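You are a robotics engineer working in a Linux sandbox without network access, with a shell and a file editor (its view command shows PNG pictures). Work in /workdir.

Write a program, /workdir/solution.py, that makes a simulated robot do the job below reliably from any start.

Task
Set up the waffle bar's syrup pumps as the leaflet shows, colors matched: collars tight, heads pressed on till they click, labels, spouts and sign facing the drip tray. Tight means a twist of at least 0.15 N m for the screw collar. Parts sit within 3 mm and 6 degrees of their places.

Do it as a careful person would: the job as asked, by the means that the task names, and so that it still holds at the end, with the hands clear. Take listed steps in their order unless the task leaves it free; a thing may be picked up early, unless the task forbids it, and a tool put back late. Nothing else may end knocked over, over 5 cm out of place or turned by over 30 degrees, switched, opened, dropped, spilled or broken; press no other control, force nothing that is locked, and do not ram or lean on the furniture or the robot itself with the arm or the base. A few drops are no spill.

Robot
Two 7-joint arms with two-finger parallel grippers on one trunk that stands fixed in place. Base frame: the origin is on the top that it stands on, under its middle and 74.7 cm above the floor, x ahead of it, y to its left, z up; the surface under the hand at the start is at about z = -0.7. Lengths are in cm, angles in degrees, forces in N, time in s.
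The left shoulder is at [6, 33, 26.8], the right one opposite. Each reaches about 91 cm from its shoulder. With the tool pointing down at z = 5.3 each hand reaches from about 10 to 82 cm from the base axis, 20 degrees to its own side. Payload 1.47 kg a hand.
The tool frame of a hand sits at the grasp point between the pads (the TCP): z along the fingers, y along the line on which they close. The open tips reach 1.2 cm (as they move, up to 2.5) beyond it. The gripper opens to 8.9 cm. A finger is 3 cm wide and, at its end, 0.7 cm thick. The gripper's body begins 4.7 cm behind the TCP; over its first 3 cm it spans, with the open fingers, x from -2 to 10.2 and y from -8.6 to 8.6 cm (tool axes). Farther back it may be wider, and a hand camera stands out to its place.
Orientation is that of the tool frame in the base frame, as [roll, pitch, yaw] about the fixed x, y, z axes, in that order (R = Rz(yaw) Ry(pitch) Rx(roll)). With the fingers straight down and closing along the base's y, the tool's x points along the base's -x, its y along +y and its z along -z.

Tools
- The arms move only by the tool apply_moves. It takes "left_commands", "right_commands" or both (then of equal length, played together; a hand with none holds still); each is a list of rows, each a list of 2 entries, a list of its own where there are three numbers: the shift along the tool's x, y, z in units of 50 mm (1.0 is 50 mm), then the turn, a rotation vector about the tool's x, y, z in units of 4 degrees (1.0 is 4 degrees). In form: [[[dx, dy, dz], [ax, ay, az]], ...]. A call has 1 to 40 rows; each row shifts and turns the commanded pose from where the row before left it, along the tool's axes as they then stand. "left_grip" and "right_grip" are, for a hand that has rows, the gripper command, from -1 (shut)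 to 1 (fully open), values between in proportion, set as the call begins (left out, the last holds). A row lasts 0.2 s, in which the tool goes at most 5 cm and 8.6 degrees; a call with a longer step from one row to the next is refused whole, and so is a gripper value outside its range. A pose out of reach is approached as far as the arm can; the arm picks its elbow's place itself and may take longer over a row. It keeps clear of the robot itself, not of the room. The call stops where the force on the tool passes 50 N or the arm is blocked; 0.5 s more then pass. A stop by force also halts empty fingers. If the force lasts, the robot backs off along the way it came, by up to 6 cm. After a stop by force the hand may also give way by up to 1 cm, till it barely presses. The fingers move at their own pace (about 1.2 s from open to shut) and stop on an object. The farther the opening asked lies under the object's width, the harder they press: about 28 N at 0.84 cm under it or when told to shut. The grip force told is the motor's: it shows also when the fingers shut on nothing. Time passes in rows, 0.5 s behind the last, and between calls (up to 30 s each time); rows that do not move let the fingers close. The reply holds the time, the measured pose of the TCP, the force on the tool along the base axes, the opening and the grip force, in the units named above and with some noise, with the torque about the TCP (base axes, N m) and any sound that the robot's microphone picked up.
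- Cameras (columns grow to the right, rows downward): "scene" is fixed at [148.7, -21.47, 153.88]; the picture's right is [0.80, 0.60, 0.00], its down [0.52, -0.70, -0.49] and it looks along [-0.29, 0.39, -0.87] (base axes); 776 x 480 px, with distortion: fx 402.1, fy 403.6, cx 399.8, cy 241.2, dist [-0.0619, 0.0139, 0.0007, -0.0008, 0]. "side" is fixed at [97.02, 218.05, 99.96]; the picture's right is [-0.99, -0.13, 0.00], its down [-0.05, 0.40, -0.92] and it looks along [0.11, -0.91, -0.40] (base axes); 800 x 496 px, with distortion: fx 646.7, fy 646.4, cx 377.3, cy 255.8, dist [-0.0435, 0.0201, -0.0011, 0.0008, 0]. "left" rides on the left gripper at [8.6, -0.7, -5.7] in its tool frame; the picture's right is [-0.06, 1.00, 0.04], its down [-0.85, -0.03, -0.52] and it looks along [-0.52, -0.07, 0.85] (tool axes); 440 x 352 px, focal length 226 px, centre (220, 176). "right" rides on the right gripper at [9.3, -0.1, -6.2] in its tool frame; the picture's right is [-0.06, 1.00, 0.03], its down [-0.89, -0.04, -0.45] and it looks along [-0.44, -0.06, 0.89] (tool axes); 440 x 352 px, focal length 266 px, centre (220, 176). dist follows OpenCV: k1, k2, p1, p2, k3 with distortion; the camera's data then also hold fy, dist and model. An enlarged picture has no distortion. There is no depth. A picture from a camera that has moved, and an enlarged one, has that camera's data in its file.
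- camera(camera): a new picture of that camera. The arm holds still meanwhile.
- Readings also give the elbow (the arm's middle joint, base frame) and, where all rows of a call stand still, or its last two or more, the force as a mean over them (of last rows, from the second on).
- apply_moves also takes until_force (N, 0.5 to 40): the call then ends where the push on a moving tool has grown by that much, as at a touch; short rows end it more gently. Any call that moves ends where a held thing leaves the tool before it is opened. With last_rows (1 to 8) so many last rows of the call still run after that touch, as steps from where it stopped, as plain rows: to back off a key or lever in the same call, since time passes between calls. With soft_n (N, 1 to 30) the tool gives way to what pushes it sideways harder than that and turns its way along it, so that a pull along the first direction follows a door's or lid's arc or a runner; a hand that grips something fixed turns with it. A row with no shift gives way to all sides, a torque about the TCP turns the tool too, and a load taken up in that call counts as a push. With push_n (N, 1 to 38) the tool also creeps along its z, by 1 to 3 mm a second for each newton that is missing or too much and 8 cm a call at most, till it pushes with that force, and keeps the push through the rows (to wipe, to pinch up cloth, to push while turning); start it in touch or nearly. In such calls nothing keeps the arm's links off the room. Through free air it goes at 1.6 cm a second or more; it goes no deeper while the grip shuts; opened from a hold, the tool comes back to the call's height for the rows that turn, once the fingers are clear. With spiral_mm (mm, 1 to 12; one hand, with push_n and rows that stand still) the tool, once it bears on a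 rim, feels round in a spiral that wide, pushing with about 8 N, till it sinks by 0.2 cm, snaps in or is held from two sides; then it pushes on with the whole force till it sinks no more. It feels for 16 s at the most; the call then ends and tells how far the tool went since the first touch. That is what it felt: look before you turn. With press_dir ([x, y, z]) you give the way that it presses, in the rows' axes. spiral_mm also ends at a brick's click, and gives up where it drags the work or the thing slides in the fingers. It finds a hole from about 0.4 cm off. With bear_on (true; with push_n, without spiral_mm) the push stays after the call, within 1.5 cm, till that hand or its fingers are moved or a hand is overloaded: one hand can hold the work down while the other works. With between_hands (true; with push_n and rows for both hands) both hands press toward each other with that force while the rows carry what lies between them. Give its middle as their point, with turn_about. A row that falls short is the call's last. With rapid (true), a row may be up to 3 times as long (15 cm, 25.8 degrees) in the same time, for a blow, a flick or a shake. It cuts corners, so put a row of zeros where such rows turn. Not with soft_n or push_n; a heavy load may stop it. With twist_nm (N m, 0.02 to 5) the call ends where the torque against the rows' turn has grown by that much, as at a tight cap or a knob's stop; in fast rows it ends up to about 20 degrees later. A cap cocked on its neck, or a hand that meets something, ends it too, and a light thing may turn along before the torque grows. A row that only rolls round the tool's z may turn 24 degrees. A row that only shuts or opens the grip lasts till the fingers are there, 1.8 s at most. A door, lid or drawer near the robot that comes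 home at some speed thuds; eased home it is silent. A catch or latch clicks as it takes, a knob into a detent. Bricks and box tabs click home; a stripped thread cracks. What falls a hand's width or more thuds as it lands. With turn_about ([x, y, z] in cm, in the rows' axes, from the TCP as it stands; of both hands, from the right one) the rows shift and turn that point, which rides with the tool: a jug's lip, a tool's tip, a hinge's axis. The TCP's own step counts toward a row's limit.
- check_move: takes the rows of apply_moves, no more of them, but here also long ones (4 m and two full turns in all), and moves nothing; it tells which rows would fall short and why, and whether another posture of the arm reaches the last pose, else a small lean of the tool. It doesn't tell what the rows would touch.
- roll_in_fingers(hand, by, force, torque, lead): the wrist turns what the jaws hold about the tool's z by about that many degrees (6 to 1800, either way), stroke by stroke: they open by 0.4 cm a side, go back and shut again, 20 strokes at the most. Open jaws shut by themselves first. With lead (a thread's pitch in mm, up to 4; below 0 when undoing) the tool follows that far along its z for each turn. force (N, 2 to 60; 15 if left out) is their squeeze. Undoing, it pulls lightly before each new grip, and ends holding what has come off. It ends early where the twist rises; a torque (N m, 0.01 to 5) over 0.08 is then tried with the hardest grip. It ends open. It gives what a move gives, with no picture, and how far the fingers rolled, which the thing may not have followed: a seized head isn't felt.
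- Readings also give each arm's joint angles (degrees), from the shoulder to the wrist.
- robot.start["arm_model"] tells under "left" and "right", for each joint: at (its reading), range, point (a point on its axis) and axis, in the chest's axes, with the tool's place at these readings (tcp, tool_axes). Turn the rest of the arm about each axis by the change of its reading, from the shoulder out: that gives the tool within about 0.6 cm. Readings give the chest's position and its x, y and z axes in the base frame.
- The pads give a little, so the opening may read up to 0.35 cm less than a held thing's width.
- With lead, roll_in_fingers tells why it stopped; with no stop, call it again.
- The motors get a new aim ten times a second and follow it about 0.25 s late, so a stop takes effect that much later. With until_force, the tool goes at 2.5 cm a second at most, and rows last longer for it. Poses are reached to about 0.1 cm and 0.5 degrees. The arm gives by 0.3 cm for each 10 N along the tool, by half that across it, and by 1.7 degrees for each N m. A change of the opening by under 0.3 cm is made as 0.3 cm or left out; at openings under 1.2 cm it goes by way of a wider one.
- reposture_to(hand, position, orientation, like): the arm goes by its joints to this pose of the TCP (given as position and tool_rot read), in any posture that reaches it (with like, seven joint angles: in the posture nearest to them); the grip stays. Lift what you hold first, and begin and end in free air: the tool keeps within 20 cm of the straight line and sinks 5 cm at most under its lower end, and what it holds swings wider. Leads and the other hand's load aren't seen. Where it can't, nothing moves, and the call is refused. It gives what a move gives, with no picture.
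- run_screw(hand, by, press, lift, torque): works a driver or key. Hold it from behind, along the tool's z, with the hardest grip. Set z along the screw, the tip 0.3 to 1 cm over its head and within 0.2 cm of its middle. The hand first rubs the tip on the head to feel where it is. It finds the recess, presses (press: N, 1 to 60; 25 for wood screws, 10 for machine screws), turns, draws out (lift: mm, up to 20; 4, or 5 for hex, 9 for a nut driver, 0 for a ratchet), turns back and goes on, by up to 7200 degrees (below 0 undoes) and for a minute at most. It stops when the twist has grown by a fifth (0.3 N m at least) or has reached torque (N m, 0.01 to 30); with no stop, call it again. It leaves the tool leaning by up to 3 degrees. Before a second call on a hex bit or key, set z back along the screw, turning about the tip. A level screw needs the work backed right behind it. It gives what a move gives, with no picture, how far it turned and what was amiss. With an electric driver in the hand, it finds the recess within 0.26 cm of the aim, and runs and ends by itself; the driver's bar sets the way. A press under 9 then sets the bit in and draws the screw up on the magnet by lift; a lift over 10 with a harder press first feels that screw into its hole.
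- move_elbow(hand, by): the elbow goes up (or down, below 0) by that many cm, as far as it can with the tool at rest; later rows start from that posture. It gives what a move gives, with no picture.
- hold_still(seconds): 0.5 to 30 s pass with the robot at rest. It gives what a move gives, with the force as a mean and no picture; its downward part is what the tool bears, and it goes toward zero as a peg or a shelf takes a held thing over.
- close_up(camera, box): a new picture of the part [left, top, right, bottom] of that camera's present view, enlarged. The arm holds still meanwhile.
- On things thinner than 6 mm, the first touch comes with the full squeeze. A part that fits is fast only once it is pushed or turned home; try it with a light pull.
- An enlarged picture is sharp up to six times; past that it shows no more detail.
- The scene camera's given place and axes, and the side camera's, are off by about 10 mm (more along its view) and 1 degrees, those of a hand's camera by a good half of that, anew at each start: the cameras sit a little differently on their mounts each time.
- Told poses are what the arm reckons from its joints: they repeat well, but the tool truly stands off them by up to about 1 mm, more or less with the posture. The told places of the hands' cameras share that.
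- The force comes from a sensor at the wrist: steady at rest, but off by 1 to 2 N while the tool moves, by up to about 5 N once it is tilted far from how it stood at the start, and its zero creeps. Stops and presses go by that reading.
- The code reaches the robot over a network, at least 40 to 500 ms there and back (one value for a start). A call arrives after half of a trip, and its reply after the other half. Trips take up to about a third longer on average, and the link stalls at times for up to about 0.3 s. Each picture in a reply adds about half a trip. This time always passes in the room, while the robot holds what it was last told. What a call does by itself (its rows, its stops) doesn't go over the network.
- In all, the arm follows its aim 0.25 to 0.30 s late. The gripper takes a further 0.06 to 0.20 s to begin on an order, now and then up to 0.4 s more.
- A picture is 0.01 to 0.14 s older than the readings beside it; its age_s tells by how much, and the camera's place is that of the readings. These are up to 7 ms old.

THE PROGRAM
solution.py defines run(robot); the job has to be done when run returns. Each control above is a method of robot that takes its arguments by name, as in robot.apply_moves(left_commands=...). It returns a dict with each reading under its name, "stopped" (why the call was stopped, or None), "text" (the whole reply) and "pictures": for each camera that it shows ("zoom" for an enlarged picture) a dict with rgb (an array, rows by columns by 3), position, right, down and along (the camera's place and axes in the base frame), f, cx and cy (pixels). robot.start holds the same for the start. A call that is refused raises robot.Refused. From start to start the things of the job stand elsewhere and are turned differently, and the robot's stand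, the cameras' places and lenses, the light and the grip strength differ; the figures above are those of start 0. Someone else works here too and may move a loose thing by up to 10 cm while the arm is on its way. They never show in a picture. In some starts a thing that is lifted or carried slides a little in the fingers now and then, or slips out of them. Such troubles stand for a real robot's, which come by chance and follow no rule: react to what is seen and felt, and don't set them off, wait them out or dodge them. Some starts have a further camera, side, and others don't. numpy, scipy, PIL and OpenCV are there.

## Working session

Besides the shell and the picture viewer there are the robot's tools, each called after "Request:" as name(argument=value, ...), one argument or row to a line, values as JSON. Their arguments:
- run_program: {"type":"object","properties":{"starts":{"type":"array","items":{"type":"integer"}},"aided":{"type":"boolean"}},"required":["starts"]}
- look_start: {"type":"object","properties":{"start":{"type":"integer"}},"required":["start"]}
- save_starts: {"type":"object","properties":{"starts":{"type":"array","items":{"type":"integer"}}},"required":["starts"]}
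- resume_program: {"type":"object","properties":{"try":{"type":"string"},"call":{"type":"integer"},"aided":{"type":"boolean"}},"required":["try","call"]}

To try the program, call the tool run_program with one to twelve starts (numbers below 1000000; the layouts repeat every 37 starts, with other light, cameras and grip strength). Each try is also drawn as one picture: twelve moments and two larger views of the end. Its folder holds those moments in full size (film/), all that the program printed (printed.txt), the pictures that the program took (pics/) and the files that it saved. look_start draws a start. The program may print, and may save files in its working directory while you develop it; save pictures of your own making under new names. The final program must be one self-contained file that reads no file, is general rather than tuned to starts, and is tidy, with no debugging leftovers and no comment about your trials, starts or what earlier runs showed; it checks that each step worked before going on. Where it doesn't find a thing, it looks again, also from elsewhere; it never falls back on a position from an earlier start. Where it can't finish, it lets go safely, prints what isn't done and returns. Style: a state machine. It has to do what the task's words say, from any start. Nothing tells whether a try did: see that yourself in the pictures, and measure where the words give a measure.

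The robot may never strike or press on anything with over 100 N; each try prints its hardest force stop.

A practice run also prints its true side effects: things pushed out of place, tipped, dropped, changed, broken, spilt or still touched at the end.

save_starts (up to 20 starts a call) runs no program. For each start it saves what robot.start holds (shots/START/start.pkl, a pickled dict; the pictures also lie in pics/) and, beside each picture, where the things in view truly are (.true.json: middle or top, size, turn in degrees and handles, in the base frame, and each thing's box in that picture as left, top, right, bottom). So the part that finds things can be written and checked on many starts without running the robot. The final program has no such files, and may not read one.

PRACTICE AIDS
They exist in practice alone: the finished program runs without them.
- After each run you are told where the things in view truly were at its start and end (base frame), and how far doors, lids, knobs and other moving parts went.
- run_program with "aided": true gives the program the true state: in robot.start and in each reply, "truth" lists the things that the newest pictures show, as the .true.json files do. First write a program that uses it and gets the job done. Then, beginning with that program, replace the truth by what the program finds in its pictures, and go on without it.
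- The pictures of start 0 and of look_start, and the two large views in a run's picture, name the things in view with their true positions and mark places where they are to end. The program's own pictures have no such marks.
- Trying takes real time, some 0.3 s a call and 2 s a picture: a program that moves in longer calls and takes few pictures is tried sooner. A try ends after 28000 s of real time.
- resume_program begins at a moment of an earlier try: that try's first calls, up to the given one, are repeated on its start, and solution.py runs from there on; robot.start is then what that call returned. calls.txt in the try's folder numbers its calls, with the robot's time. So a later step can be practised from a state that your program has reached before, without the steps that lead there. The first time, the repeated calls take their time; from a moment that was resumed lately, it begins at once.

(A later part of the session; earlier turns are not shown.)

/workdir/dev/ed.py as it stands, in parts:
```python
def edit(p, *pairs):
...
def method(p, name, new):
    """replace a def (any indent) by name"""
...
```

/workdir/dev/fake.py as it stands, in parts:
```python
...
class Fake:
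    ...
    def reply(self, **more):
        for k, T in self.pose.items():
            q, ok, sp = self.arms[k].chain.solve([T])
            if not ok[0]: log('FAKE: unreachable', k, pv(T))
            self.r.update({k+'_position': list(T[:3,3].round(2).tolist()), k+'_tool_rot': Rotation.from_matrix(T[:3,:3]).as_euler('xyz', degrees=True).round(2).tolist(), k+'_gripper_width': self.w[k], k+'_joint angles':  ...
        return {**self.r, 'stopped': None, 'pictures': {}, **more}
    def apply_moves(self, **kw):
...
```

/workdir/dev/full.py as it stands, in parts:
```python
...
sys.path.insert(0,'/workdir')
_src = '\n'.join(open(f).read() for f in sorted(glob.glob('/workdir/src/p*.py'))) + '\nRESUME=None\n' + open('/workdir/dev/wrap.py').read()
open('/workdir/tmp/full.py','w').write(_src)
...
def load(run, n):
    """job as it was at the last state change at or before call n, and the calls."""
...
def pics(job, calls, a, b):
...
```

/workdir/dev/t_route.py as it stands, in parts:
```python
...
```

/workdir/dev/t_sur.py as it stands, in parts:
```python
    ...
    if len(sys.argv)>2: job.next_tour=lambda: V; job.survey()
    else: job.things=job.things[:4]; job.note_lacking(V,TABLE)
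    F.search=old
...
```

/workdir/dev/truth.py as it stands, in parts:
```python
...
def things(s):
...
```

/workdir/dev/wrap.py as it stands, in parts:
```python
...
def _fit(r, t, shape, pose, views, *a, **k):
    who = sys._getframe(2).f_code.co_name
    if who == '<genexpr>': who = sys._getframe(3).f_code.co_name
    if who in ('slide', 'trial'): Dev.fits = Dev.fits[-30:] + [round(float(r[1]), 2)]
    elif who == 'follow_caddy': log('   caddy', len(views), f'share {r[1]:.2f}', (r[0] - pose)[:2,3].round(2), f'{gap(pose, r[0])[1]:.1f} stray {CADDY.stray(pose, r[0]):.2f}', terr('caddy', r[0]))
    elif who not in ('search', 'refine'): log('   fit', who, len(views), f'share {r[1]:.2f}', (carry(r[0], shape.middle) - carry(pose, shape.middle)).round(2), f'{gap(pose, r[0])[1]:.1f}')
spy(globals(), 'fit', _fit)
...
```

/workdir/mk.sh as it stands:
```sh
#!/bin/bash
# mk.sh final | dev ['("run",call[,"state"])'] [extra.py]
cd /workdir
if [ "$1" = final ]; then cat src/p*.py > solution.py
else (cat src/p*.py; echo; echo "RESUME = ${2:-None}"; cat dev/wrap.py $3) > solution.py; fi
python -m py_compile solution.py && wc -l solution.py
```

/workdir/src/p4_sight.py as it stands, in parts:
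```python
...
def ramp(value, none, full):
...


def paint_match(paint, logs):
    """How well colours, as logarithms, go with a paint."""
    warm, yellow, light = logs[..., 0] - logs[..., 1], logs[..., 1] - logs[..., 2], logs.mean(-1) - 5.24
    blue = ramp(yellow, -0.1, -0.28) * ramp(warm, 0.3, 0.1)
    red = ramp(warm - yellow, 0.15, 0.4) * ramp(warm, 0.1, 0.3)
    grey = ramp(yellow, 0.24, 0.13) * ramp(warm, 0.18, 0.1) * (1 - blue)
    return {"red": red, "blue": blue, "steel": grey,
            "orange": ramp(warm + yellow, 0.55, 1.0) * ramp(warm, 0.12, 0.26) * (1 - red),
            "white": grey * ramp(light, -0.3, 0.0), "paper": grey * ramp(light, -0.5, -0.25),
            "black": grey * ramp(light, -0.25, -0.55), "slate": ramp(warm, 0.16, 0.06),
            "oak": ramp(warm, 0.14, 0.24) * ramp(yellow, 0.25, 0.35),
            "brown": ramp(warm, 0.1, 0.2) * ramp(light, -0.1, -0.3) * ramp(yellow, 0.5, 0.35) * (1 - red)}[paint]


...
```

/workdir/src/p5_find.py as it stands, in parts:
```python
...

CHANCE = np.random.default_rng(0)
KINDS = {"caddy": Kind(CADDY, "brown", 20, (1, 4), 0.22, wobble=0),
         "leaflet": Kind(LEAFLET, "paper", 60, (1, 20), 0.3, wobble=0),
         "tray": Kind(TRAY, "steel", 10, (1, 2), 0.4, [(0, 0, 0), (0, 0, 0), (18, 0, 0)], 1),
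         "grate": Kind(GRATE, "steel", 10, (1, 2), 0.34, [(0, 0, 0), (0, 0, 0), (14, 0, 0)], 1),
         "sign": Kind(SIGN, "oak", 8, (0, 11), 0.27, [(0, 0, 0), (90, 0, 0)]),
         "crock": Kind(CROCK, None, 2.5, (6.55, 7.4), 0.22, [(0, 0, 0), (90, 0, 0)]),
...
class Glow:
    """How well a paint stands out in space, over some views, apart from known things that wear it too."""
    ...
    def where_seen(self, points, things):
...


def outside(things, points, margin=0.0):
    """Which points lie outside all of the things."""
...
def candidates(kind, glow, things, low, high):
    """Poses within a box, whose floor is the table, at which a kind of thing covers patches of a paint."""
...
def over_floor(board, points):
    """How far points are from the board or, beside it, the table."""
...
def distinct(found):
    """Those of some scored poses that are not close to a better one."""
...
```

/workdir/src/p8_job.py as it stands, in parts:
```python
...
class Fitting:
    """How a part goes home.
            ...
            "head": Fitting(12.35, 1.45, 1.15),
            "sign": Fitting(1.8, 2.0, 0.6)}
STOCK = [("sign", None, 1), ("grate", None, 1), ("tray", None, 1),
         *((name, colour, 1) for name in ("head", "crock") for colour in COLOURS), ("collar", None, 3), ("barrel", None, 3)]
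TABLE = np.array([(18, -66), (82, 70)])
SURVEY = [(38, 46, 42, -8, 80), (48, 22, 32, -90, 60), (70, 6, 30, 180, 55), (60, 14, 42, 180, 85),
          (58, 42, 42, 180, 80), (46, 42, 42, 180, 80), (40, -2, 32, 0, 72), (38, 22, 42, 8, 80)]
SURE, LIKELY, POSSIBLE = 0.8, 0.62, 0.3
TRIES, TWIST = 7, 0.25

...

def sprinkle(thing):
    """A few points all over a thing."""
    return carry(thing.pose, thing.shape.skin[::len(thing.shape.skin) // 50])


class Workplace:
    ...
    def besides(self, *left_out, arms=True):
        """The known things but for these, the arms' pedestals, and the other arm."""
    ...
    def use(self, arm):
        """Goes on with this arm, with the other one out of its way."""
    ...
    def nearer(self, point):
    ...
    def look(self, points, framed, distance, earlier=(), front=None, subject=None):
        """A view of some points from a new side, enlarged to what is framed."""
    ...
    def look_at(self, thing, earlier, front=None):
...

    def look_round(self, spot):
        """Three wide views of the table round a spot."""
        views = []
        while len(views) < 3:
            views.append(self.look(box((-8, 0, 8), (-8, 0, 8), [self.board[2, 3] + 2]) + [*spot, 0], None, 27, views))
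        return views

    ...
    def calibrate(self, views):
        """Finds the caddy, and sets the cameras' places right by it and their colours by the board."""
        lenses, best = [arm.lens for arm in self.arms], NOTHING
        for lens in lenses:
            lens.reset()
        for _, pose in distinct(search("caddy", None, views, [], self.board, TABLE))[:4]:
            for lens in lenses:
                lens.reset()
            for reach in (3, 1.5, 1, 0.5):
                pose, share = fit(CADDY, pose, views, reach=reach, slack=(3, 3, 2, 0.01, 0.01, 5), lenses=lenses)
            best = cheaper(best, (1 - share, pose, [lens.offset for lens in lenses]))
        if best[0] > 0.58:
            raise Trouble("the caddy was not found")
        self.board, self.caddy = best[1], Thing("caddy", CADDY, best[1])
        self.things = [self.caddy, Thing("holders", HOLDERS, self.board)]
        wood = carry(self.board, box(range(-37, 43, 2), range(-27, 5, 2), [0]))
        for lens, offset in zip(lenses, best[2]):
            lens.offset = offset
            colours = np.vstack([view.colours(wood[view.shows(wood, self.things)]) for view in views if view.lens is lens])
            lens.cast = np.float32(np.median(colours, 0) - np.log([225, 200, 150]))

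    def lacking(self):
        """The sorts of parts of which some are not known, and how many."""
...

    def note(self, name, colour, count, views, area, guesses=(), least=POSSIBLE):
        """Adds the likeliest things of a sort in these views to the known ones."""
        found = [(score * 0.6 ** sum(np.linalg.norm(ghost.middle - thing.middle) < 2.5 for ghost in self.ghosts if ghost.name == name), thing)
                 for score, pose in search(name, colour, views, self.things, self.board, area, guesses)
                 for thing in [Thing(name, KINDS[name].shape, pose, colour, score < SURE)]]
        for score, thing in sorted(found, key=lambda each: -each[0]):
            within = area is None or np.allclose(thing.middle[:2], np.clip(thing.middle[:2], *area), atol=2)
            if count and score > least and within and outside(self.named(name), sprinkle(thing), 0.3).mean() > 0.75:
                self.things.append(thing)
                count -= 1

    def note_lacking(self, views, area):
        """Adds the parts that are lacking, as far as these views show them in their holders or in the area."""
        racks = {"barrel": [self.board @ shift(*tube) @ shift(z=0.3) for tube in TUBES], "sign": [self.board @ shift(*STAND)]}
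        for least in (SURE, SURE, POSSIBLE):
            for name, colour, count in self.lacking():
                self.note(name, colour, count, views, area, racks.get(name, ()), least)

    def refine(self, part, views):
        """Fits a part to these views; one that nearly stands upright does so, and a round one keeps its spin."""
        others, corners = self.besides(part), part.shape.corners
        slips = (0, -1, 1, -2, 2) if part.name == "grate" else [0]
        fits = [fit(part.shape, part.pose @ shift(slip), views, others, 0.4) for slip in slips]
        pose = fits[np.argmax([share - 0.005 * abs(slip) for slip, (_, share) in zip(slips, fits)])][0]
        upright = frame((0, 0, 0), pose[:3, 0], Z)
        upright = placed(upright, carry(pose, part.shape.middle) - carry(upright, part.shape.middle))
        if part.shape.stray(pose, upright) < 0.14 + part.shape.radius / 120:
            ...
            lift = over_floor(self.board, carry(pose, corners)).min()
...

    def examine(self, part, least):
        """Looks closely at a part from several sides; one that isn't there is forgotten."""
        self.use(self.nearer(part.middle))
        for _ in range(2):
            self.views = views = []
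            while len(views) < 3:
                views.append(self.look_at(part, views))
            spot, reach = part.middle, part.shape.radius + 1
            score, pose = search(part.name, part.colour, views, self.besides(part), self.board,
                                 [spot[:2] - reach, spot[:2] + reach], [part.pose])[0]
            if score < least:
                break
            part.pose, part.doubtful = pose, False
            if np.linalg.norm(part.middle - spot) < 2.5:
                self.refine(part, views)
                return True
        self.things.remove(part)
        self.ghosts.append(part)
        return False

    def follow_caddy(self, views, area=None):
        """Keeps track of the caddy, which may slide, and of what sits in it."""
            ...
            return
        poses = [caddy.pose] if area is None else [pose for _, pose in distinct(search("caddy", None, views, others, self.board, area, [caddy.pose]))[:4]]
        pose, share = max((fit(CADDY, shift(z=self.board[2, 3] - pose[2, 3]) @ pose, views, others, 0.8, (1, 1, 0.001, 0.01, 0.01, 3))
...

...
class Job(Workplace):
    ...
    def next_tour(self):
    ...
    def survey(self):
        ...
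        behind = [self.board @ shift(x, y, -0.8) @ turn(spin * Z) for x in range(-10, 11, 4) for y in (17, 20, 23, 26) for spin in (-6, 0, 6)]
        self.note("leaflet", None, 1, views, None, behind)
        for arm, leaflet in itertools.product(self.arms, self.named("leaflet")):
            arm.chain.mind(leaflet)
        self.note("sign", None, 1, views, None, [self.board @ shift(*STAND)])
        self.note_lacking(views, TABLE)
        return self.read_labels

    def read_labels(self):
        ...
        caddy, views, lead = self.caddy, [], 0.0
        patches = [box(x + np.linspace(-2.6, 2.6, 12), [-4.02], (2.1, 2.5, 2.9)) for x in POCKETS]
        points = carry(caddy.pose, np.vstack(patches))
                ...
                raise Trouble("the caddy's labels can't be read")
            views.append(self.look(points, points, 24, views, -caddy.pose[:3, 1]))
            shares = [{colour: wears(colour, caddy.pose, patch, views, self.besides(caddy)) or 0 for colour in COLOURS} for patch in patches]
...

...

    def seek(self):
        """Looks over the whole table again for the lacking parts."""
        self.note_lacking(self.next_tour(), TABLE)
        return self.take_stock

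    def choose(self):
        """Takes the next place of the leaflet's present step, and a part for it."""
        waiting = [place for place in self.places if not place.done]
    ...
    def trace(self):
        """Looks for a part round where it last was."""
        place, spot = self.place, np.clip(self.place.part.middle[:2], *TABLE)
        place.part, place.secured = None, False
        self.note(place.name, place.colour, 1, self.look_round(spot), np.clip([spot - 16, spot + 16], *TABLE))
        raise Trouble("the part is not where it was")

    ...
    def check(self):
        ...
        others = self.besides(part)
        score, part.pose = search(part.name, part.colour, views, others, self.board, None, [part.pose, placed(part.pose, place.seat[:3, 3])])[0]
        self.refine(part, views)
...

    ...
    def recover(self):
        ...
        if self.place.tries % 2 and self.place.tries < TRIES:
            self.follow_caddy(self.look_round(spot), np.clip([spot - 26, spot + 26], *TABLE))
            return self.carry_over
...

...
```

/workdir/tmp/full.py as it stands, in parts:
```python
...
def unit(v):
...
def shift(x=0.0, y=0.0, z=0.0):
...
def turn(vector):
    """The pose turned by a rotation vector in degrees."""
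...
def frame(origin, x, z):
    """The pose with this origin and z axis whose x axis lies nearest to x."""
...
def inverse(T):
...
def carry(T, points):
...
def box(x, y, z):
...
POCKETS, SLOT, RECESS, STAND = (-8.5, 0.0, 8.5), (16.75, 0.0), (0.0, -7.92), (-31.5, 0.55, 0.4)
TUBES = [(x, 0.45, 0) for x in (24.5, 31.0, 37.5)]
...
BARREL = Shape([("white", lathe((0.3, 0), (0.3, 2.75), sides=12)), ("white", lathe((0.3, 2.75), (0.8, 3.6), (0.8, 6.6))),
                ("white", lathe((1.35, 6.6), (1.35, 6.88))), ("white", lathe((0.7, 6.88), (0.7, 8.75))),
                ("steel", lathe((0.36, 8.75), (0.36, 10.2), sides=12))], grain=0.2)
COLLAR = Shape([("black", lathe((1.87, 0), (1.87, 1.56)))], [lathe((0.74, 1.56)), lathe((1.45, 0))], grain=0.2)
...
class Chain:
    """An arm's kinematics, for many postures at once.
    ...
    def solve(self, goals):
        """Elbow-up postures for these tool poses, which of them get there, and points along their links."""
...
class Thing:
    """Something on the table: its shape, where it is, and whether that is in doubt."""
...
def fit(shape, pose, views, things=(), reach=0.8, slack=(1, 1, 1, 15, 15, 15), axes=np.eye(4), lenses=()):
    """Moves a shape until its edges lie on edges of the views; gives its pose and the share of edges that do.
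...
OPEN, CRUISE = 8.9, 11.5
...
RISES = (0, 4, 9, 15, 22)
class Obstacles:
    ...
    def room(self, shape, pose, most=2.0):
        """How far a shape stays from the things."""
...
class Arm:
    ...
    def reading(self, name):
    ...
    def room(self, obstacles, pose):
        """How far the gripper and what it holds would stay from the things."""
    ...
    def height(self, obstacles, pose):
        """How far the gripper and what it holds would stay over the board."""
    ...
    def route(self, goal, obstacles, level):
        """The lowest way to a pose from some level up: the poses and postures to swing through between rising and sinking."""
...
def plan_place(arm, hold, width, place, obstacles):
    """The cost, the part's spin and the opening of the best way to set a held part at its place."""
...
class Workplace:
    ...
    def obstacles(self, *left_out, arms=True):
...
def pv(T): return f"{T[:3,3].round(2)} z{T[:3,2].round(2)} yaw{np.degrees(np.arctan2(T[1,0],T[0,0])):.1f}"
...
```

View /workdir/tmp/m.png

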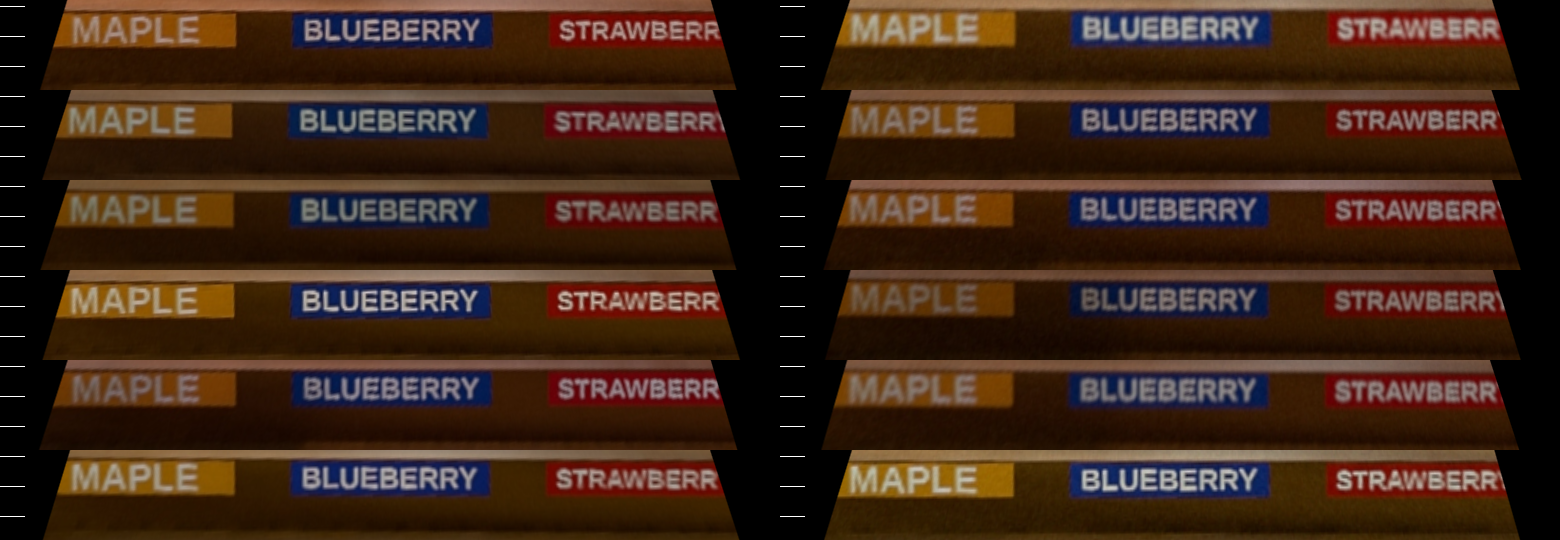

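```bash
cd /workdir && python - <<'E'
from dev.ed import *
edit('src/p4_sight.py','ramp(warm, 0.12, 0.26) * (1 - red)','ramp(warm, 0.15, 0.29) * (1 - red)')
edit('src/p8_job.py','box(x + np.linspace(-2.6, 2.6, 12), [-4.02], (2.1, 2.5, 2.9))','box(x + np.linspace(-3.1, 3.1, 20), [-4.02], np.linspace(2.8, 3.6, 4))',
'views.append(self.look(points, points, 24, views','views.append(self.look(points, None, 24, views')
E
for r in runs/026*; do echo "# $r"; awk '/== insert \[(grate|sign)/{p=1} /== (check|recover)/{p=0} p' $r/trace.txt | grep -E "above|!" | sed -E "s/apply [0-9]+ //; s/\{'until_force': 4\}//; s/\{'push_n.*0\]\}/SPIRAL/; s/'stopped': //" | cut -c1-210; done
```

```text
# runs/026_start149
  93    !r  [47.19, -9.26, 5.04] [179.8, -0.1, -95.8] F [0.3, -0.3, 0.5] w 5.4 {'TOUCH'}
  93  above 0.57
  94    !r SPIRAL [46.98, -8.89, 4.46] [179.4, 0.5, -97.3] F [0.5, 0.6, 0.5] w 5.4 {'it sank and bears again, or is held from two sides', 'the right tool went since the first touch': [-0.19, 0.37, -0.54]}
  94  above 0.02
 625    !r  [41.42, 11.36, 10.67] [-180.0, -0.3, 82.6] F [0.7, 0.0, -0.3] w 0.8 {'TOUCH'}
 625  above 0.05
# runs/026_start150
  94    !l  [47.94, 7.76, 5.68] [179.9, 0.0, -88.2] F [-0.1, 0.2, 0.5] w 5.4 {'TOUCH'}
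  94  above 0.59
  95    !l SPIRAL [48.06, 7.53, 5.13] [179.9, -0.1, -88.2] F [-0.5, 0.8, 1.8] w 5.4 {'it sank and bears again, or is held from two sides', 'the left tool went since the first touch': [0.09, -0.21, -0.54]}
  95  above 0.04
 631    !r  [39.5, 24.22, 13.64] [180.0, 0.2, 91.9] F [0.4, -1.3, 0.2] w 0.81 {'TOUCH'}
 631  above 2.27
 632    !r SPIRAL [39.45, 24.24, 11.9] [180.0, 0.5, 91.7] F [0.2, -0.7, 0.8] w 0.81 {'it sank and bears again, or is held from two sides', 'the right tool went since the first touch': [-0.06, 0.02, -1.74]}
 632  above 0.53
# runs/026_start151
  99    !r  [45.1, -6.39, 5.96] [-179.8, -0.1, 87.8] F [0.0, -0.2, 0.5] w 5.4 {'TOUCH'}
  99  above 0.61
 100    !r SPIRAL [45.23, -6.35, 5.38] [-179.0, -0.1, 87.8] F [-0.5, -0.3, 0.5] w 5.4 {'it sank and bears again, or is held from two sides', 'the right tool went since the first touch': [0.12, 0.03, -0.56]}
 100  above 0.03
 647    !r  [37.68, 10.7, 11.6] [-179.8, 0.0, 87.9] F [0.4, 0.0, 0.0] w 0.81 {'TOUCH'}
 647  above 0.04
# runs/026_start156
  94    !l  [51.55, 4.49, 5.18] [179.9, -0.1, -93.8] F [-0.5, 0.0, 0.5] w 5.4 {'TOUCH'}
  94  above 0.54
  95    !l SPIRAL [51.64, 4.71, 4.64] [180.0, -0.1, -93.7] F [0.2, -0.3, 1.3] w 5.4 {'it sank and bears again, or is held from two sides', 'the left tool went since the first touch': [0.07, 0.22, -0.54]}
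  95  above 0.0
 652    !r  [44.66, 21.88, 13.7] [-179.9, 0.8, 86.4] F [0.5, -0.1, 0.5] w 0.8 {'TOUCH'}
 652  above 2.13
 653    !r SPIRAL [44.6, 21.79, 11.93] [179.9, 0.4, 86.6] F [0.4, 0.0, 1.1] w 0.8 {'it sank and bears again, or is held from two sides', 'the right tool went since the first touch': [-0.07, -0.08, -1.77]}
 653  above 0.36
# runs/026_start158
 178    !l  [50.1, 3.47, 5.77] [179.9, -0.1, -84.8] F [0.6, -0.3, 0.7] w 5.4 {'TOUCH'}
 178  above 0.57
 179    !l SPIRAL [50.15, 3.86, 5.2] [179.6, -0.1, -85.1] F [-0.2, -0.4, 0.8] w 5.4 {'it sank and bears again, or is held from two sides', 'the left tool went since the first touch': [0.07, 0.36, -0.56]}
 179  above 0.0
 689    !r  [40.73, 19.48, 11.38] [179.9, -0.2, 94.9] F [-2.0, -0.5, 0.5] w 0.81 {'TOUCH'}
 689  above 0.04
# runs/026_start162
  94    !l  [51.64, 2.82, 6.04] [-179.8, -0.1, 86.4] F [-0.1, -0.5, 0.6] w 5.38 {'TOUCH'}
  94  above 0.59
  95    !l SPIRAL [51.77, 2.71, 5.44] [-178.9, 0.0, 86.2] F [-0.8, 0.0, 0.4] w 5.38 {'it sank and bears again, or is held from two sides', 'the left tool went since the first touch': [0.12, -0.08, -0.58]}
  95  above -0.01
 619    !r  [44.4, 19.79, 11.56] [180.0, -0.1, 86.6] F [-0.1, 0.7, 1.1] w 0.82 {'TOUCH'}
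 619  above -0.01
# runs/026_start165
 105    !r  [49.61, -7.12, 5.18] [-180.0, 0.0, 84.6] F [-0.4, -0.3, 0.4] w 5.41 {'TOUCH'}
 105  above 0.62
 106    !r SPIRAL [49.67, -7.04, 4.58] [-179.8, 0.5, 84.6] F [-0.2, -0.6, 0.8] w 5.41 {'it sank and bears again, or is held from two sides', 'the right tool went since the first touch': [0.06, 0.07, -0.55]}
 106  above 0.02
# runs/026_start166
 179    !l  [48.68, 0.51, 5.98] [179.9, 0.1, -84.3] F [-0.5, 0.2, 0.3] w 5.4 {'TOUCH'}
 179  above 0.18
 736    !r  [39.08, 16.51, 13.42] [179.9, 0.0, 95.8] F [0.1, -0.3, 0.5] w 0.81 {'TOUCH'}
 736  above 1.8
 737    !r SPIRAL [39.08, 16.38, 11.65] [179.7, -0.2, 96.3] F [0.0, -0.3, 1.3] w 0.81 {'it sank and bears again, or is held from two sides', 'the right tool went since the first touch': [-0.04, -0.12, -1.76]}
 737  above 0.03
# runs/026_start167
 168    !l  [47.14, 4.52, 4.86] [179.8, 0.0, -83.4] F [0.4, 0.2, 0.2] w 5.38 {'TOUCH'}
 168  above 0.12
# runs/026_start175
 142    !l  [49.49, -2.6, 5.68] [-179.8, -0.1, 91.6] F [-0.5, 0.4, -0.9] w 5.4 {'TOUCH'}
 142  above 0.39
 648    !r  [40.93, 14.05, 11.4] [-180.0, 0.1, 91.5] F [-0.4, -0.3, 0.2] w 0.79 {'TOUCH'}
 648  above -0.07
# runs/026_start176
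  93    !r  [51.93, -9.77, 6.03] [180.0, 0.0, 92.5] F [-0.8, -0.1, 0.2] w 5.41 {'TOUCH'}
  93  above 0.56
  94    !r SPIRAL [52.06, -9.92, 5.47] [179.9, -0.3, 92.6] F [-1.1, -0.2, 0.7] w 5.41 {'it sank and bears again, or is held from two sides', 'the right tool went since the first touch': [0.14, -0.15, -0.52]}
  94  above 0.0
 617    !r  [43.2, 6.64, 11.61] [179.9, 0.0, -88.1] F [-1.1, -0.5, -0.6] w 0.79 {'TOUCH'}
 617  above -0.03
# runs/026_start182
  94    !l  [48.13, 5.81, 5.76] [179.8, -0.1, -91.7] F [-0.2, 0.6, 0.6] w 5.4 {'TOUCH'}
  94  above 0.54
  95    !l SPIRAL [48.23, 5.68, 5.24] [180.0, -0.1, -91.8] F [-1.2, 0.6, 0.2] w 5.4 {'it sank and bears again, or is held from two sides', 'the left tool went since the first touch': [0.08, -0.13, -0.52]}
  95  above 0.02
 638    !r  [40.73, 22.72, 14.46] [180.0, 0.2, 88.2] F [0.1, 0.1, 0.5] w 0.8 {'TOUCH'}
 638  above 3.07
 639    !r SPIRAL [40.69, 22.82, 12.66] [179.9, 1.2, 88.2] F [0.4, 0.2, 0.9] w 0.8 {'it sank and bears again, or is held from two sides', 'the right tool went since the first touch': [-0.07, 0.12, -1.77]}
 639  above 1.27
 684    !r  [40.71, 22.77, 13.07] [179.9, 0.1, 88.2] F [0.1, 0.7, 0.1] w 0.8 {'TOUCH'}
 684  above 1.68
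 685    !r SPIRAL [40.46, 22.57, 11.35] [178.9, -0.5, 89.2] F [5.0, -0.2, 9.0] w 0.8 {'the right tool went since the first touch': [-0.19, -0.19, -0.04]}
 685  above -0.04
```

```bash
cd /workdir && sed -n '/ 636 /,/ 660 /p' runs/026_start182/trace.txt | grep -v "\.pic" | cut -c1-200; cat > dev/t_x.py <<'E'
from dev.full import *
job,calls,st=load('026_start182',653)
print(st['name'],st['n']); arm,place=job.arm,job.place; ob=job.obstacles()
cost, spin, opening = plan_place(arm, arm.hold, arm.held_width, place, ob); print(cost)
goal=place.seat @ shift(z=place.fitting.entry + 1.5) @ inverse(arm.hold)
for nm,pose in (('aim',arm.aim),('goal',goal)):
    print(nm,pv(pose))
    ends=[shift(z=max(CRUISE - arm.height(ob, pose), 0) + rise) @ pose for rise in RISES]
    j,r,_=arm.chain.solve(ends)
    for e,jj,rr in zip(ends,j,r): print('  ',e[2,3].round(1),jj.round(),rr,round(arm.room(ob,e),1))
print(arm.reading('joint angles'))
E
python -m dev.t_x
```

```text
 636  hold  0.75 0.81 vs grasp [-0.02  0.    0.01] [0. 0. 0.] ERR[-0.04  0.02  1.27] tilt 0.1/1 yaw 88.0
 637    !r apply 3 {'until_force': 5} [40.72, 22.72, 14.46] [180.0, 0.3, 88.2] F [0.2, 0.2, 0.4] w 0.8 {'stopped': 'TOUCH'}
 637 == insert [sign] right 2214s
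 638    !r apply 30 {'until_force': 4} [40.73, 22.72, 14.46] [180.0, 0.2, 88.2] F [0.1, 0.1, 0.5] w 0.8 {'stopped': 'TOUCH'}
 638  above 3.07
 639    !r apply 4 {'push_n': 10, 'spiral_mm': 4, 'press_dir': [0.0, -0.0, 1.0]} [40.69, 22.82, 12.66] [179.9, 1.2, 88.2] F [0.4, 0.2, 0.9] w 0.8 {'stopped': 'it sank and bears again, or is held from 
 639  above 1.27
 639 TROUBLE the part does not go in
 639 == recover [sign] right 2232s
 640    .r apply 7  [40.69, 22.8, 25.12] [180.0, 1.2, 88.3] F [-0.2, 0.9, 0.6] w 0.8 
 641    .r repos 0  [47.95, 11.43, 26.2] [177.9, -9.7, 44.7] F [0.0, 0.5, 0.3] w 0.8 
 642    .r apply 9 {'until_force': 10} [47.97, 11.5, 22.14] [177.9, -9.7, 44.8] F [-0.3, 0.9, 0.3] w 0.8 
 644    .r repos 0  [51.35, -4.91, 22.81] [179.7, 14.1, -55.3] F [0.1, 0.7, 0.3] w 0.8 
 646    .r apply 3  [51.33, -4.89, 26.84] [179.7, 14.1, -55.2] F [0.1, 0.7, 0.2] w 0.8 
 647    .r repos 0  [32.33, 20.87, 26.83] [179.6, 14.3, 144.5] F [-0.3, 0.7, 0.3] w 0.8 
 648    .r apply 9 {'until_force': 10} [32.4, 20.82, 22.74] [179.7, 14.4, 144.5] F [-0.3, 0.9, 0.1] w 0.8 
 649  search caddy  [1.52, 0.43, 0.3, 0.29] [40.16  5.96  0.5 ] z[-0.  0.  1.] yaw88.3 ERR[-0.08 -0.01  0.  ] tilt 0.0/0 yaw 88.0 1.4s
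 649    caddy 3 share 0.63 [ 0. -0.] 0.0 stray 0.00 ERR[-0.08 -0.01  0.02] tilt 0.0/0 yaw 88.0
 649    caddy 3 share 0.26 [-0.02 -0.01] 0.1 stray 0.07 ERR[-0.29 -7.6   0.02] tilt 0.0/0 yaw 88.0
 649    caddy 3 share 0.25 [-0.37 -0.41] 2.3 stray 1.31 ERR[ 0.38 14.32  0.02] tilt 0.0/0 yaw 88.0
 649    caddy 3 share 0.17 [ 0.22 -0.11] 0.3 stray 0.32 ERR[-2.56  1.71  0.02] tilt 0.0/0 yaw 88.0
 649 == carry_over [sign] right 2261s
 650    .r repos 0  [40.73, 22.74, 21.19] [-179.8, -0.1, 88.1] F [-0.1, 0.6, 0.2] w 0.8 
 651    .r apply 13 {'until_force': 10} [40.69, 22.76, 15.09] [-179.8, -0.2, 88.2] F [-0.2, -0.5, 3.5] w 0.8 
 652    caddy 1 share 0.66 [-0.04 -0.09] 0.2 stray 0.16 ERR[-0.11 -0.09  0.02] tilt 0.0/0 yaw 88.0
 653  hold SLID 0.65 0.8 vs grasp [-0.3   0.01  0.42] [ 0.1  9.  -0.1] ERR[-0.01  0.01  1.46] tilt 9.2/4 yaw 88.0
 653 TROUBLE the right arm has no free way
 653 == recover [sign] right 2273s
 653 == put_down [sign] right 2273s
 654    .r apply 6  [40.65, 22.78, 25.8] [-179.7, -0.1, 88.2] F [0.1, 0.8, 0.3] w 0.8 
 655    .r repos 0  [52.27, -25.87, 25.39] [-179.9, 9.1, 87.3] F [0.0, 0.9, 0.3] w 0.8 
 656    .r apply 9 {'until_force': 10} [52.24, -26.02, 21.5] [-179.9, 9.1, 87.3] F [-0.1, 0.4, -0.1] w 0.8 
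 657    .r apply 40 {'until_force': 4} [52.25, -26.09, 13.32] [-179.9, 9.1, 87.3] F [0.2, 0.7, 0.1] w 0.8 
 658    !r apply 21 {'until_force': 4} [52.28, -26.09, 11.64] [-179.9, 9.1, 87.3] F [0.2, 0.5, 0.9] w 0.8 {'stopped': 'TOUCH'}
 659    .r apply 1 {'right_grip': -0.55} [52.28, -26.09, 11.64] [-179.9, 9.1, 87.3] F [0.2, 0.7, 0.5] w 2.0 
 660    .r apply 5  [52.23, -25.33, 16.58] [-179.9, 9.1, 87.3] F [0.0, 0.5, 0.4] w 2.0 
recover 653
inf
aim [40.66 22.74 14.89] z[ 0. -0. -1.] yaw88.3
   21.8 [ 58.  40.  -0.  61.  -0.  78. -30.] True 2.0
   25.8 [ 58.  41.  -0.  53.  -0.  86. -30.] True 2.0
   30.8 [ 58.  48.  -0.  36.  -0.  99. -30.] False 2.0
   36.8 [ 58.  53.  -0.  36.   0. 116. -30.] False 2.0
   43.8 [ 58.  90.  -0.  36.   1. 172. -29.] False 2.0
goal [40.66 23.09 15.25] z[-0.   -0.16 -0.99] yaw88.2
   21.4 [ 60.  57.  -2.  36.  -3.  99. -29.] False 2.0
   25.4 [ 61.  59.  -3.  36.  -2. 108. -30.] False 2.0
   30.4 [ 60.  62.  -4.  36.  -2. 124. -31.] False 2.0
   36.4 [ 61. 100. -15.  36. -35. 172. -79.] False 2.0
   43.4 [  27.  110.  -97.   36. -137.  162.  109.] False 2.0
[ 57.8  41.6   0.3  70.1   0.   68.2 -30.2]
```

```bash
cd /workdir && python - <<'E'
from dev.ed import *
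method('src/p5_find.py','search','''
def tumbled(shape, pose):
    """A pose shifted and turned by chance."""
    middle = shift(*carry(pose, shape.middle))
    return middle @ shift(*CHANCE.normal((0, 0, 0.3), 0.6)) @ turn(CHANCE.normal(0, 50 / shape.radius, 3)) @ inverse(middle) @ pose


def search(name, colour, views, things, board, areas=(), guesses=(), tumbles=0):
    """The likely poses of a thing, from guesses or in areas of the table, with their scores, the best first.

    While none is sure, the best ones are tumbled so many times, since a thing may lean on others in any way.
    """
    kind = KINDS[name]
    alike = [thing for thing in things if thing.name in ("leaflet", "links", "hand")
             or thing.name in KINDS and (KINDS[thing.name].paint, thing.colour) == (kind.paint, colour)]
    glow, level, tilt = Glow(views, colour or kind.paint, kind.breadth, alike), board[2, 3] - 0.8, 2 * kind.wobble + 0.01

    def settled(guess, reach=max(0.8, kind.shape.radius / 7)):
        pose, share = fit(kind.shape, guess, views, things, reach, (1, 1, 0.3, tilt, tilt, 15))
        skin = carry(pose, kind.shape.skin)
        lift = over_floor(board, skin).min()
        afloat = ramp(abs(lift), 0.2, 0.6) * (lift < 0 or outside(things, skin, 0.3).all())
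        return share * np.sqrt(glow.where_seen(carry(pose, kind.spots), things)) * (1 - 0.25 * afloat) / kind.par, pose

    found = [settled(guess) for guess in guesses] + [settled(guess, 0.5) for guess in guesses[:1]]
    for low, high in areas:
        for guess in candidates(kind, glow, things, (*low, level), (*high, level + 11)):
            lift = over_floor(board, carry(guess, kind.shape.corners)).min()
            found.append(settled(shift(z=-lift * (abs(lift) < 1.2)) @ guess))
    found.sort(key=lambda each: -each[0])
    for _ in range(tumbles):
        if found[0][0] < SURE:
            found += [settled(tumbled(kind.shape, pose)) for _, pose in found[:3] for _ in range(12)]
            found.sort(key=lambda each: -each[0])
    return found
''')
edit('src/p5_find.py','''CHANCE = np.random.default_rng(0)
''','''CHANCE = np.random.default_rng(0)
SURE, LIKELY, POSSIBLE = 0.8, 0.62, 0.3
''')
edit('src/p8_job.py','''SURE, LIKELY, POSSIBLE = 0.8, 0.62, 0.3
''','',
'''TABLE = np.array([(18, -66), (82, 70)])
''','''TABLE = np.array([(18, -66), (82, 70)])
PATCHES = [((x, y), (x + 32, y + 34)) for x in (18, 50) for y in (-66, -32, 2, 36)]
''',
'''def sprinkle(thing):''','''def area_round(spot, reach):
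    return np.clip([spot[:2] - reach, spot[:2] + reach], *TABLE) + [[-1], [1]]


def sprinkle(thing):''',
'search("caddy", None, views, [], self.board, TABLE)','search("caddy", None, views, [], self.board, [TABLE])',
'def note(self, name, colour, count, views, area, guesses','def note(self, name, colour, count, views, areas, guesses',
'self.things, self.board, area, guesses)','self.things, self.board, areas, guesses)',
'within = area is None or np.allclose(thing.middle[:2], np.clip(thing.middle[:2], *area), atol=2)','within = not areas or np.all((TABLE[0] < thing.middle[:2]) & (thing.middle[:2] < TABLE[1]))',
'''slips = (0, -1, 1, -2, 2) if part.name == "grate" else [0]''','''slips = np.arange(-5, 6) / 2 if part.name in ("tray", "grate") else [0]''',
'def follow_caddy(self, views, area=None):','def follow_caddy(self, views, areas=()):',
'''poses = [caddy.pose] if area is None else [pose for _, pose in distinct(search("caddy", None, views, others, self.board, area, [caddy.pose]))[:4]]''',
'''poses = [pose for _, pose in distinct(search("caddy", None, views, others, self.board, areas, [caddy.pose]))[:4]] if areas else [caddy.pose]''',
'self.note("leaflet", None, 1, views, None, behind)','self.note("leaflet", None, 1, views, (), behind)',
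'self.note("sign", None, 1, views, None, [','self.note("sign", None, 1, views, (), [',
'self.note_lacking(views, TABLE)','self.note_lacking(views)',
'''        place, spot = self.place, np.clip(self.place.part.middle[:2], *TABLE)''','''        place, spot = self.place, np.clip(self.place.part.middle[:2], *TABLE)''',
'self.look_round(spot), np.clip([spot - 16, spot + 16], *TABLE))','self.look_round(spot), [area_round(spot, 16)])',
'self.look_round(spot), np.clip([spot - 26, spot + 26], *TABLE))','self.look_round(spot), [area_round(spot, 26)])',
'self.board, None, [part.pose, placed','self.board, (), [part.pose, placed',
'"sign": Fitting(1.8, 2.0, 0.6)','"sign": Fitting(1.8, 2.0, 1.2)',
)
method('src/p8_job.py','note_lacking','''
    def note_lacking(self, views):
        """Adds the parts that are lacking, as far as these views show them in their holders or on the table."""
        racks = {"barrel": [self.board @ shift(*tube) @ shift(z=0.3) for tube in TUBES], "sign": [self.board @ shift(*STAND)]}
        for least, areas in ((SURE, [TABLE]), (SURE, [TABLE]), (POSSIBLE, PATCHES)):
            for name, colour, count in self.lacking():
                self.note(name, colour, count, views, areas, racks.get(name, ()), least)
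''')
method('src/p8_job.py','examine','''
    def examine(self, part, least):
        """Looks closely at a part from several sides, twice if it lies off the middle; one that isn't there is forgotten."""
        self.use(self.nearer(part.middle))
        for _ in range(2):
            self.views, spot = [], part.middle
            while len(self.views) < 3:
                self.views.append(self.look_at(part, self.views))
            score, pose = search(part.name, part.colour, self.views, self.besides(part), self.board,
                                 [area_round(spot, part.shape.radius)], [part.pose], tumbles=4)[0]
            if score < least:
                self.things.remove(part)
                self.ghosts.append(part)
                return False
            part.pose, part.doubtful = pose, False
            if np.linalg.norm(part.middle - spot) < 2.5:
                break
        self.refine(part, self.views)
        return True
''')
method('src/p8_job.py','seek','''
    def seek(self):
        """Looks over the whole table again for the lacking parts, and in among the holders."""
        views = self.next_tour()
        self.note_lacking(views + self.look_round(carry(self.board, np.mean(TUBES, 0))[:2], 5))
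        return self.take_stock
''')
method('src/p8_job.py','look_round','''
    def look_round(self, spot, count=3):
        """Some wide views of the table round a spot."""
        views = []
        while len(views) < count:
            views.append(self.look(box((-8, 0, 8), (-8, 0, 8), [self.board[2, 3] + 2]) + [*spot, 0], None, 27, views))
        return views
''')
edit('dev/wrap.py',"elif who not in ('search', 'refine')","elif who not in ('settled', 'refine')")
edit('dev/t_sur.py','note_lacking(V,TABLE)','note_lacking(V)')
E
cat > dev/t_x.py <<'E'
from dev.full import *
job,calls,st=load('026_start167',111)
a,b=int(sys.argv[1]),int(sys.argv[2])
V=pics(job,calls,a,b)
job.things=[t for t in job.things if t.middle[0]>15]
for k in range(3):
  t0=time.time(); r=search('collar',None,V,job.things,job.board,[area_round(np.array([36.3,38]),2)],tumbles=4)
  for s,p in r[:1]: print('collar',round(s,2),carry(p,COLLAR.middle).round(1),pv(p),time.time()-t0)
job.things.append(Thing('collar',COLLAR,p))
for k in range(2):
  t0=time.time()
  for s,p in distinct(search('barrel',None,V,job.things,job.board,PATCHES))[:3]: print('barrel',round(s,2),carry(p,BARREL.middle).round(1),pv(p),time.time()-t0)
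for s,p in distinct(search('barrel',None,V,job.things,job.board,[[(25,25),(47,50)]],tumbles=4))[:3]: print('near',round(s,2),carry(p,BARREL.middle).round(1),pv(p))
ax=unit(np.array([.96,.22,.156]))
for s,p in search('barrel',None,V,job.things,job.board,(),[frame(np.array([35.7,37.2,1.3])-5.1*ax,Z,ax)]): print('true',round(s,2),carry(p,BARREL.middle).round(1),pv(p))
E
export OMP_NUM_THREADS=1; python -m dev.t_x 1 34 > tmp/a.txt & python -m dev.t_x 37 70 > tmp/b.txt; wait; cat tmp/a.txt; echo; cat tmp/b.txt
```

```text
collar 0.71 [36.6 38.2  4.1] [36.66 37.57  4.57] z[-0.03  0.82 -0.57] yaw-3.3 10.394598484039307
collar 0.69 [36.7 38.2  4.2] [36.71 37.56  4.59] z[-0.06  0.83 -0.55] yaw-2.4 10.207581996917725
collar 0.68 [36.7 38.2  4.1] [36.74 37.56  4.58] z[-0.06  0.83 -0.55] yaw-170.0 10.682313442230225
barrel 0.39 [56.6 14.1  1.4] [55.43 19.01  1.82] z[ 0.23 -0.97 -0.08] yaw13.4 29.150582551956177
barrel 0.36 [ 16.3 -23.2   4.6] [ 18.1  -18.95   2.36] z[-0.35 -0.82  0.44] yaw-14.3 29.15075445175171
barrel 0.36 [ 14.9 -23.7   4.5] [ 14.94 -20.24   0.68] z[-0.01 -0.67  0.74] yaw-9.9 29.150892972946167
barrel 0.36 [ 14.4 -24.5   4.6] [ 11.58 -27.18   1.36] z[0.56 0.53 0.64] yaw109.8 27.476289749145508
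barrel 0.31 [ 49.3 -20.2   5.1] [ 48.71 -21.5    0.23] z[0.12 0.24 0.96] yaw-6.6 27.476452112197876
barrel 0.3 [17.8 22.4  4.3] [18.68 20.08 -0.13] z[-0.17  0.45  0.88] yaw-143.8 27.4766047000885
near 0.42 [33.8 38.4  1.7] [34.51 43.34  0.91] z[-0.14 -0.98  0.16] yaw-10.2
near 0.33 [32.8 34.9  0.8] [33.86 30.1   2.1 ] z[-0.22  0.94 -0.25] yaw-166.2
near 0.19 [34.5 36.6  1.9] [39.14 37.93  3.41] z[-0.92 -0.26 -0.3 ] yaw-76.9
true 0.5 [35.7 37.2  1.4] [30.79 35.99  0.49] z[0.95 0.23 0.18] yaw-159.4
true 0.5 [35.7 37.2  1.4] [30.8  35.99  0.49] z[0.96 0.23 0.18] yaw-160.1

collar 0.72 [36.5 38.6  3.7] [36.32 38.87  3.05] z[ 0.27 -0.4   0.88] yaw-178.9 10.555551052093506
collar 0.71 [36.5 38.6  3.7] [36.32 38.86  3.02] z[ 0.27 -0.39  0.88] yaw-176.4 10.508137702941895
collar 0.69 [36.5 38.6  3.7] [36.26 38.9   2.99] z[ 0.31 -0.42  0.86] yaw-91.6 10.551437377929688
barrel 0.36 [ 12.6 -25.7   3.7] [  8.44 -27.18   1.12] z[0.81 0.29 0.5 ] yaw121.8 29.48990297317505
barrel 0.36 [ 15.9 -25.    5.1] [ 12.02 -26.52   2.11] z[0.75 0.3  0.58] yaw107.9 29.490069150924683
barrel 0.34 [60.6  5.3  0.8] [61.77  0.36  0.58] z[-0.22  0.97  0.05] yaw-166.1 29.490192651748657
barrel 0.34 [19.  21.9  0.6] [13.92 22.48  1.02] z[ 0.99 -0.11 -0.09] yaw81.9 27.925594091415405
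barrel 0.34 [ 15.  -25.2   4.6] [ 11.11 -26.78   1.71] z[0.76 0.31 0.57] yaw123.5 27.925753831863403
barrel 0.27 [ 49.5 -20.1   5.3] [ 49.22 -19.97   0.17] z[ 0.05 -0.02  1.  ] yaw159.3 27.925891876220703
near 0.27 [33.4 38.   3.4] [30.46 35.29  0.14] z[0.57 0.52 0.64] yaw-9.5
near 0.22 [31.8 38.1  0.5] [30.62 43.07 -0.03] z[ 0.22 -0.97  0.1 ] yaw13.1
near 0.2 [32.4 34.8  0.9] [33.34 30.35  3.29] z[-0.19  0.86 -0.47] yaw-174.6
true 0.5 [35.6 37.2  1.4] [30.69 35.97  0.42] z[0.95 0.23 0.19] yaw-162.5
true 0.5 [35.6 37.2  1.4] [30.69 35.97  0.42] z[0.95 0.24 0.19] yaw-156.0
```

```bash
cd /workdir && export OMP_NUM_THREADS=1; ./mk.sh dev; (timeout 560 python -m dev.fake 3 > tmp/a.txt 2>&1; tail -5 tmp/a.txt) & timeout 560 python -m dev.t_sur '026_start16[256]' > tmp/b.txt 2>&1; wait; cat tmp/b.txt; python dev/sum.py '000_fake3'
```

```text
1857 solution.py
The syrup pumps are set up.
mem 247 calls 617 pics 188 real 146s cpu 144s
026_start162 gra 123|32 tra 81|61 hear 122|16 heao 109|34 heab 137| cror 121| croo 101|47 crob 127|17 col 122/114/103|35 bar 125/116/112|11 38s
026_start165 gra 129|29 tra 95|69 hear 119| heao 78|39 heab 98|24 cror 119|10 croo 128|32 crob 125|17 col 106/98/80|39 bar 124/120/94|35 77s
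026_start166 gra 131|34 tra 90|60 hear 113|34 heao 93|40 heab 121|12 cror 140|19 croo 128|39 crob 133|16 col 115/112/89|38 bar 136/128/68|39 71s
# 000_fake3 ... at sign/finish 146s
```

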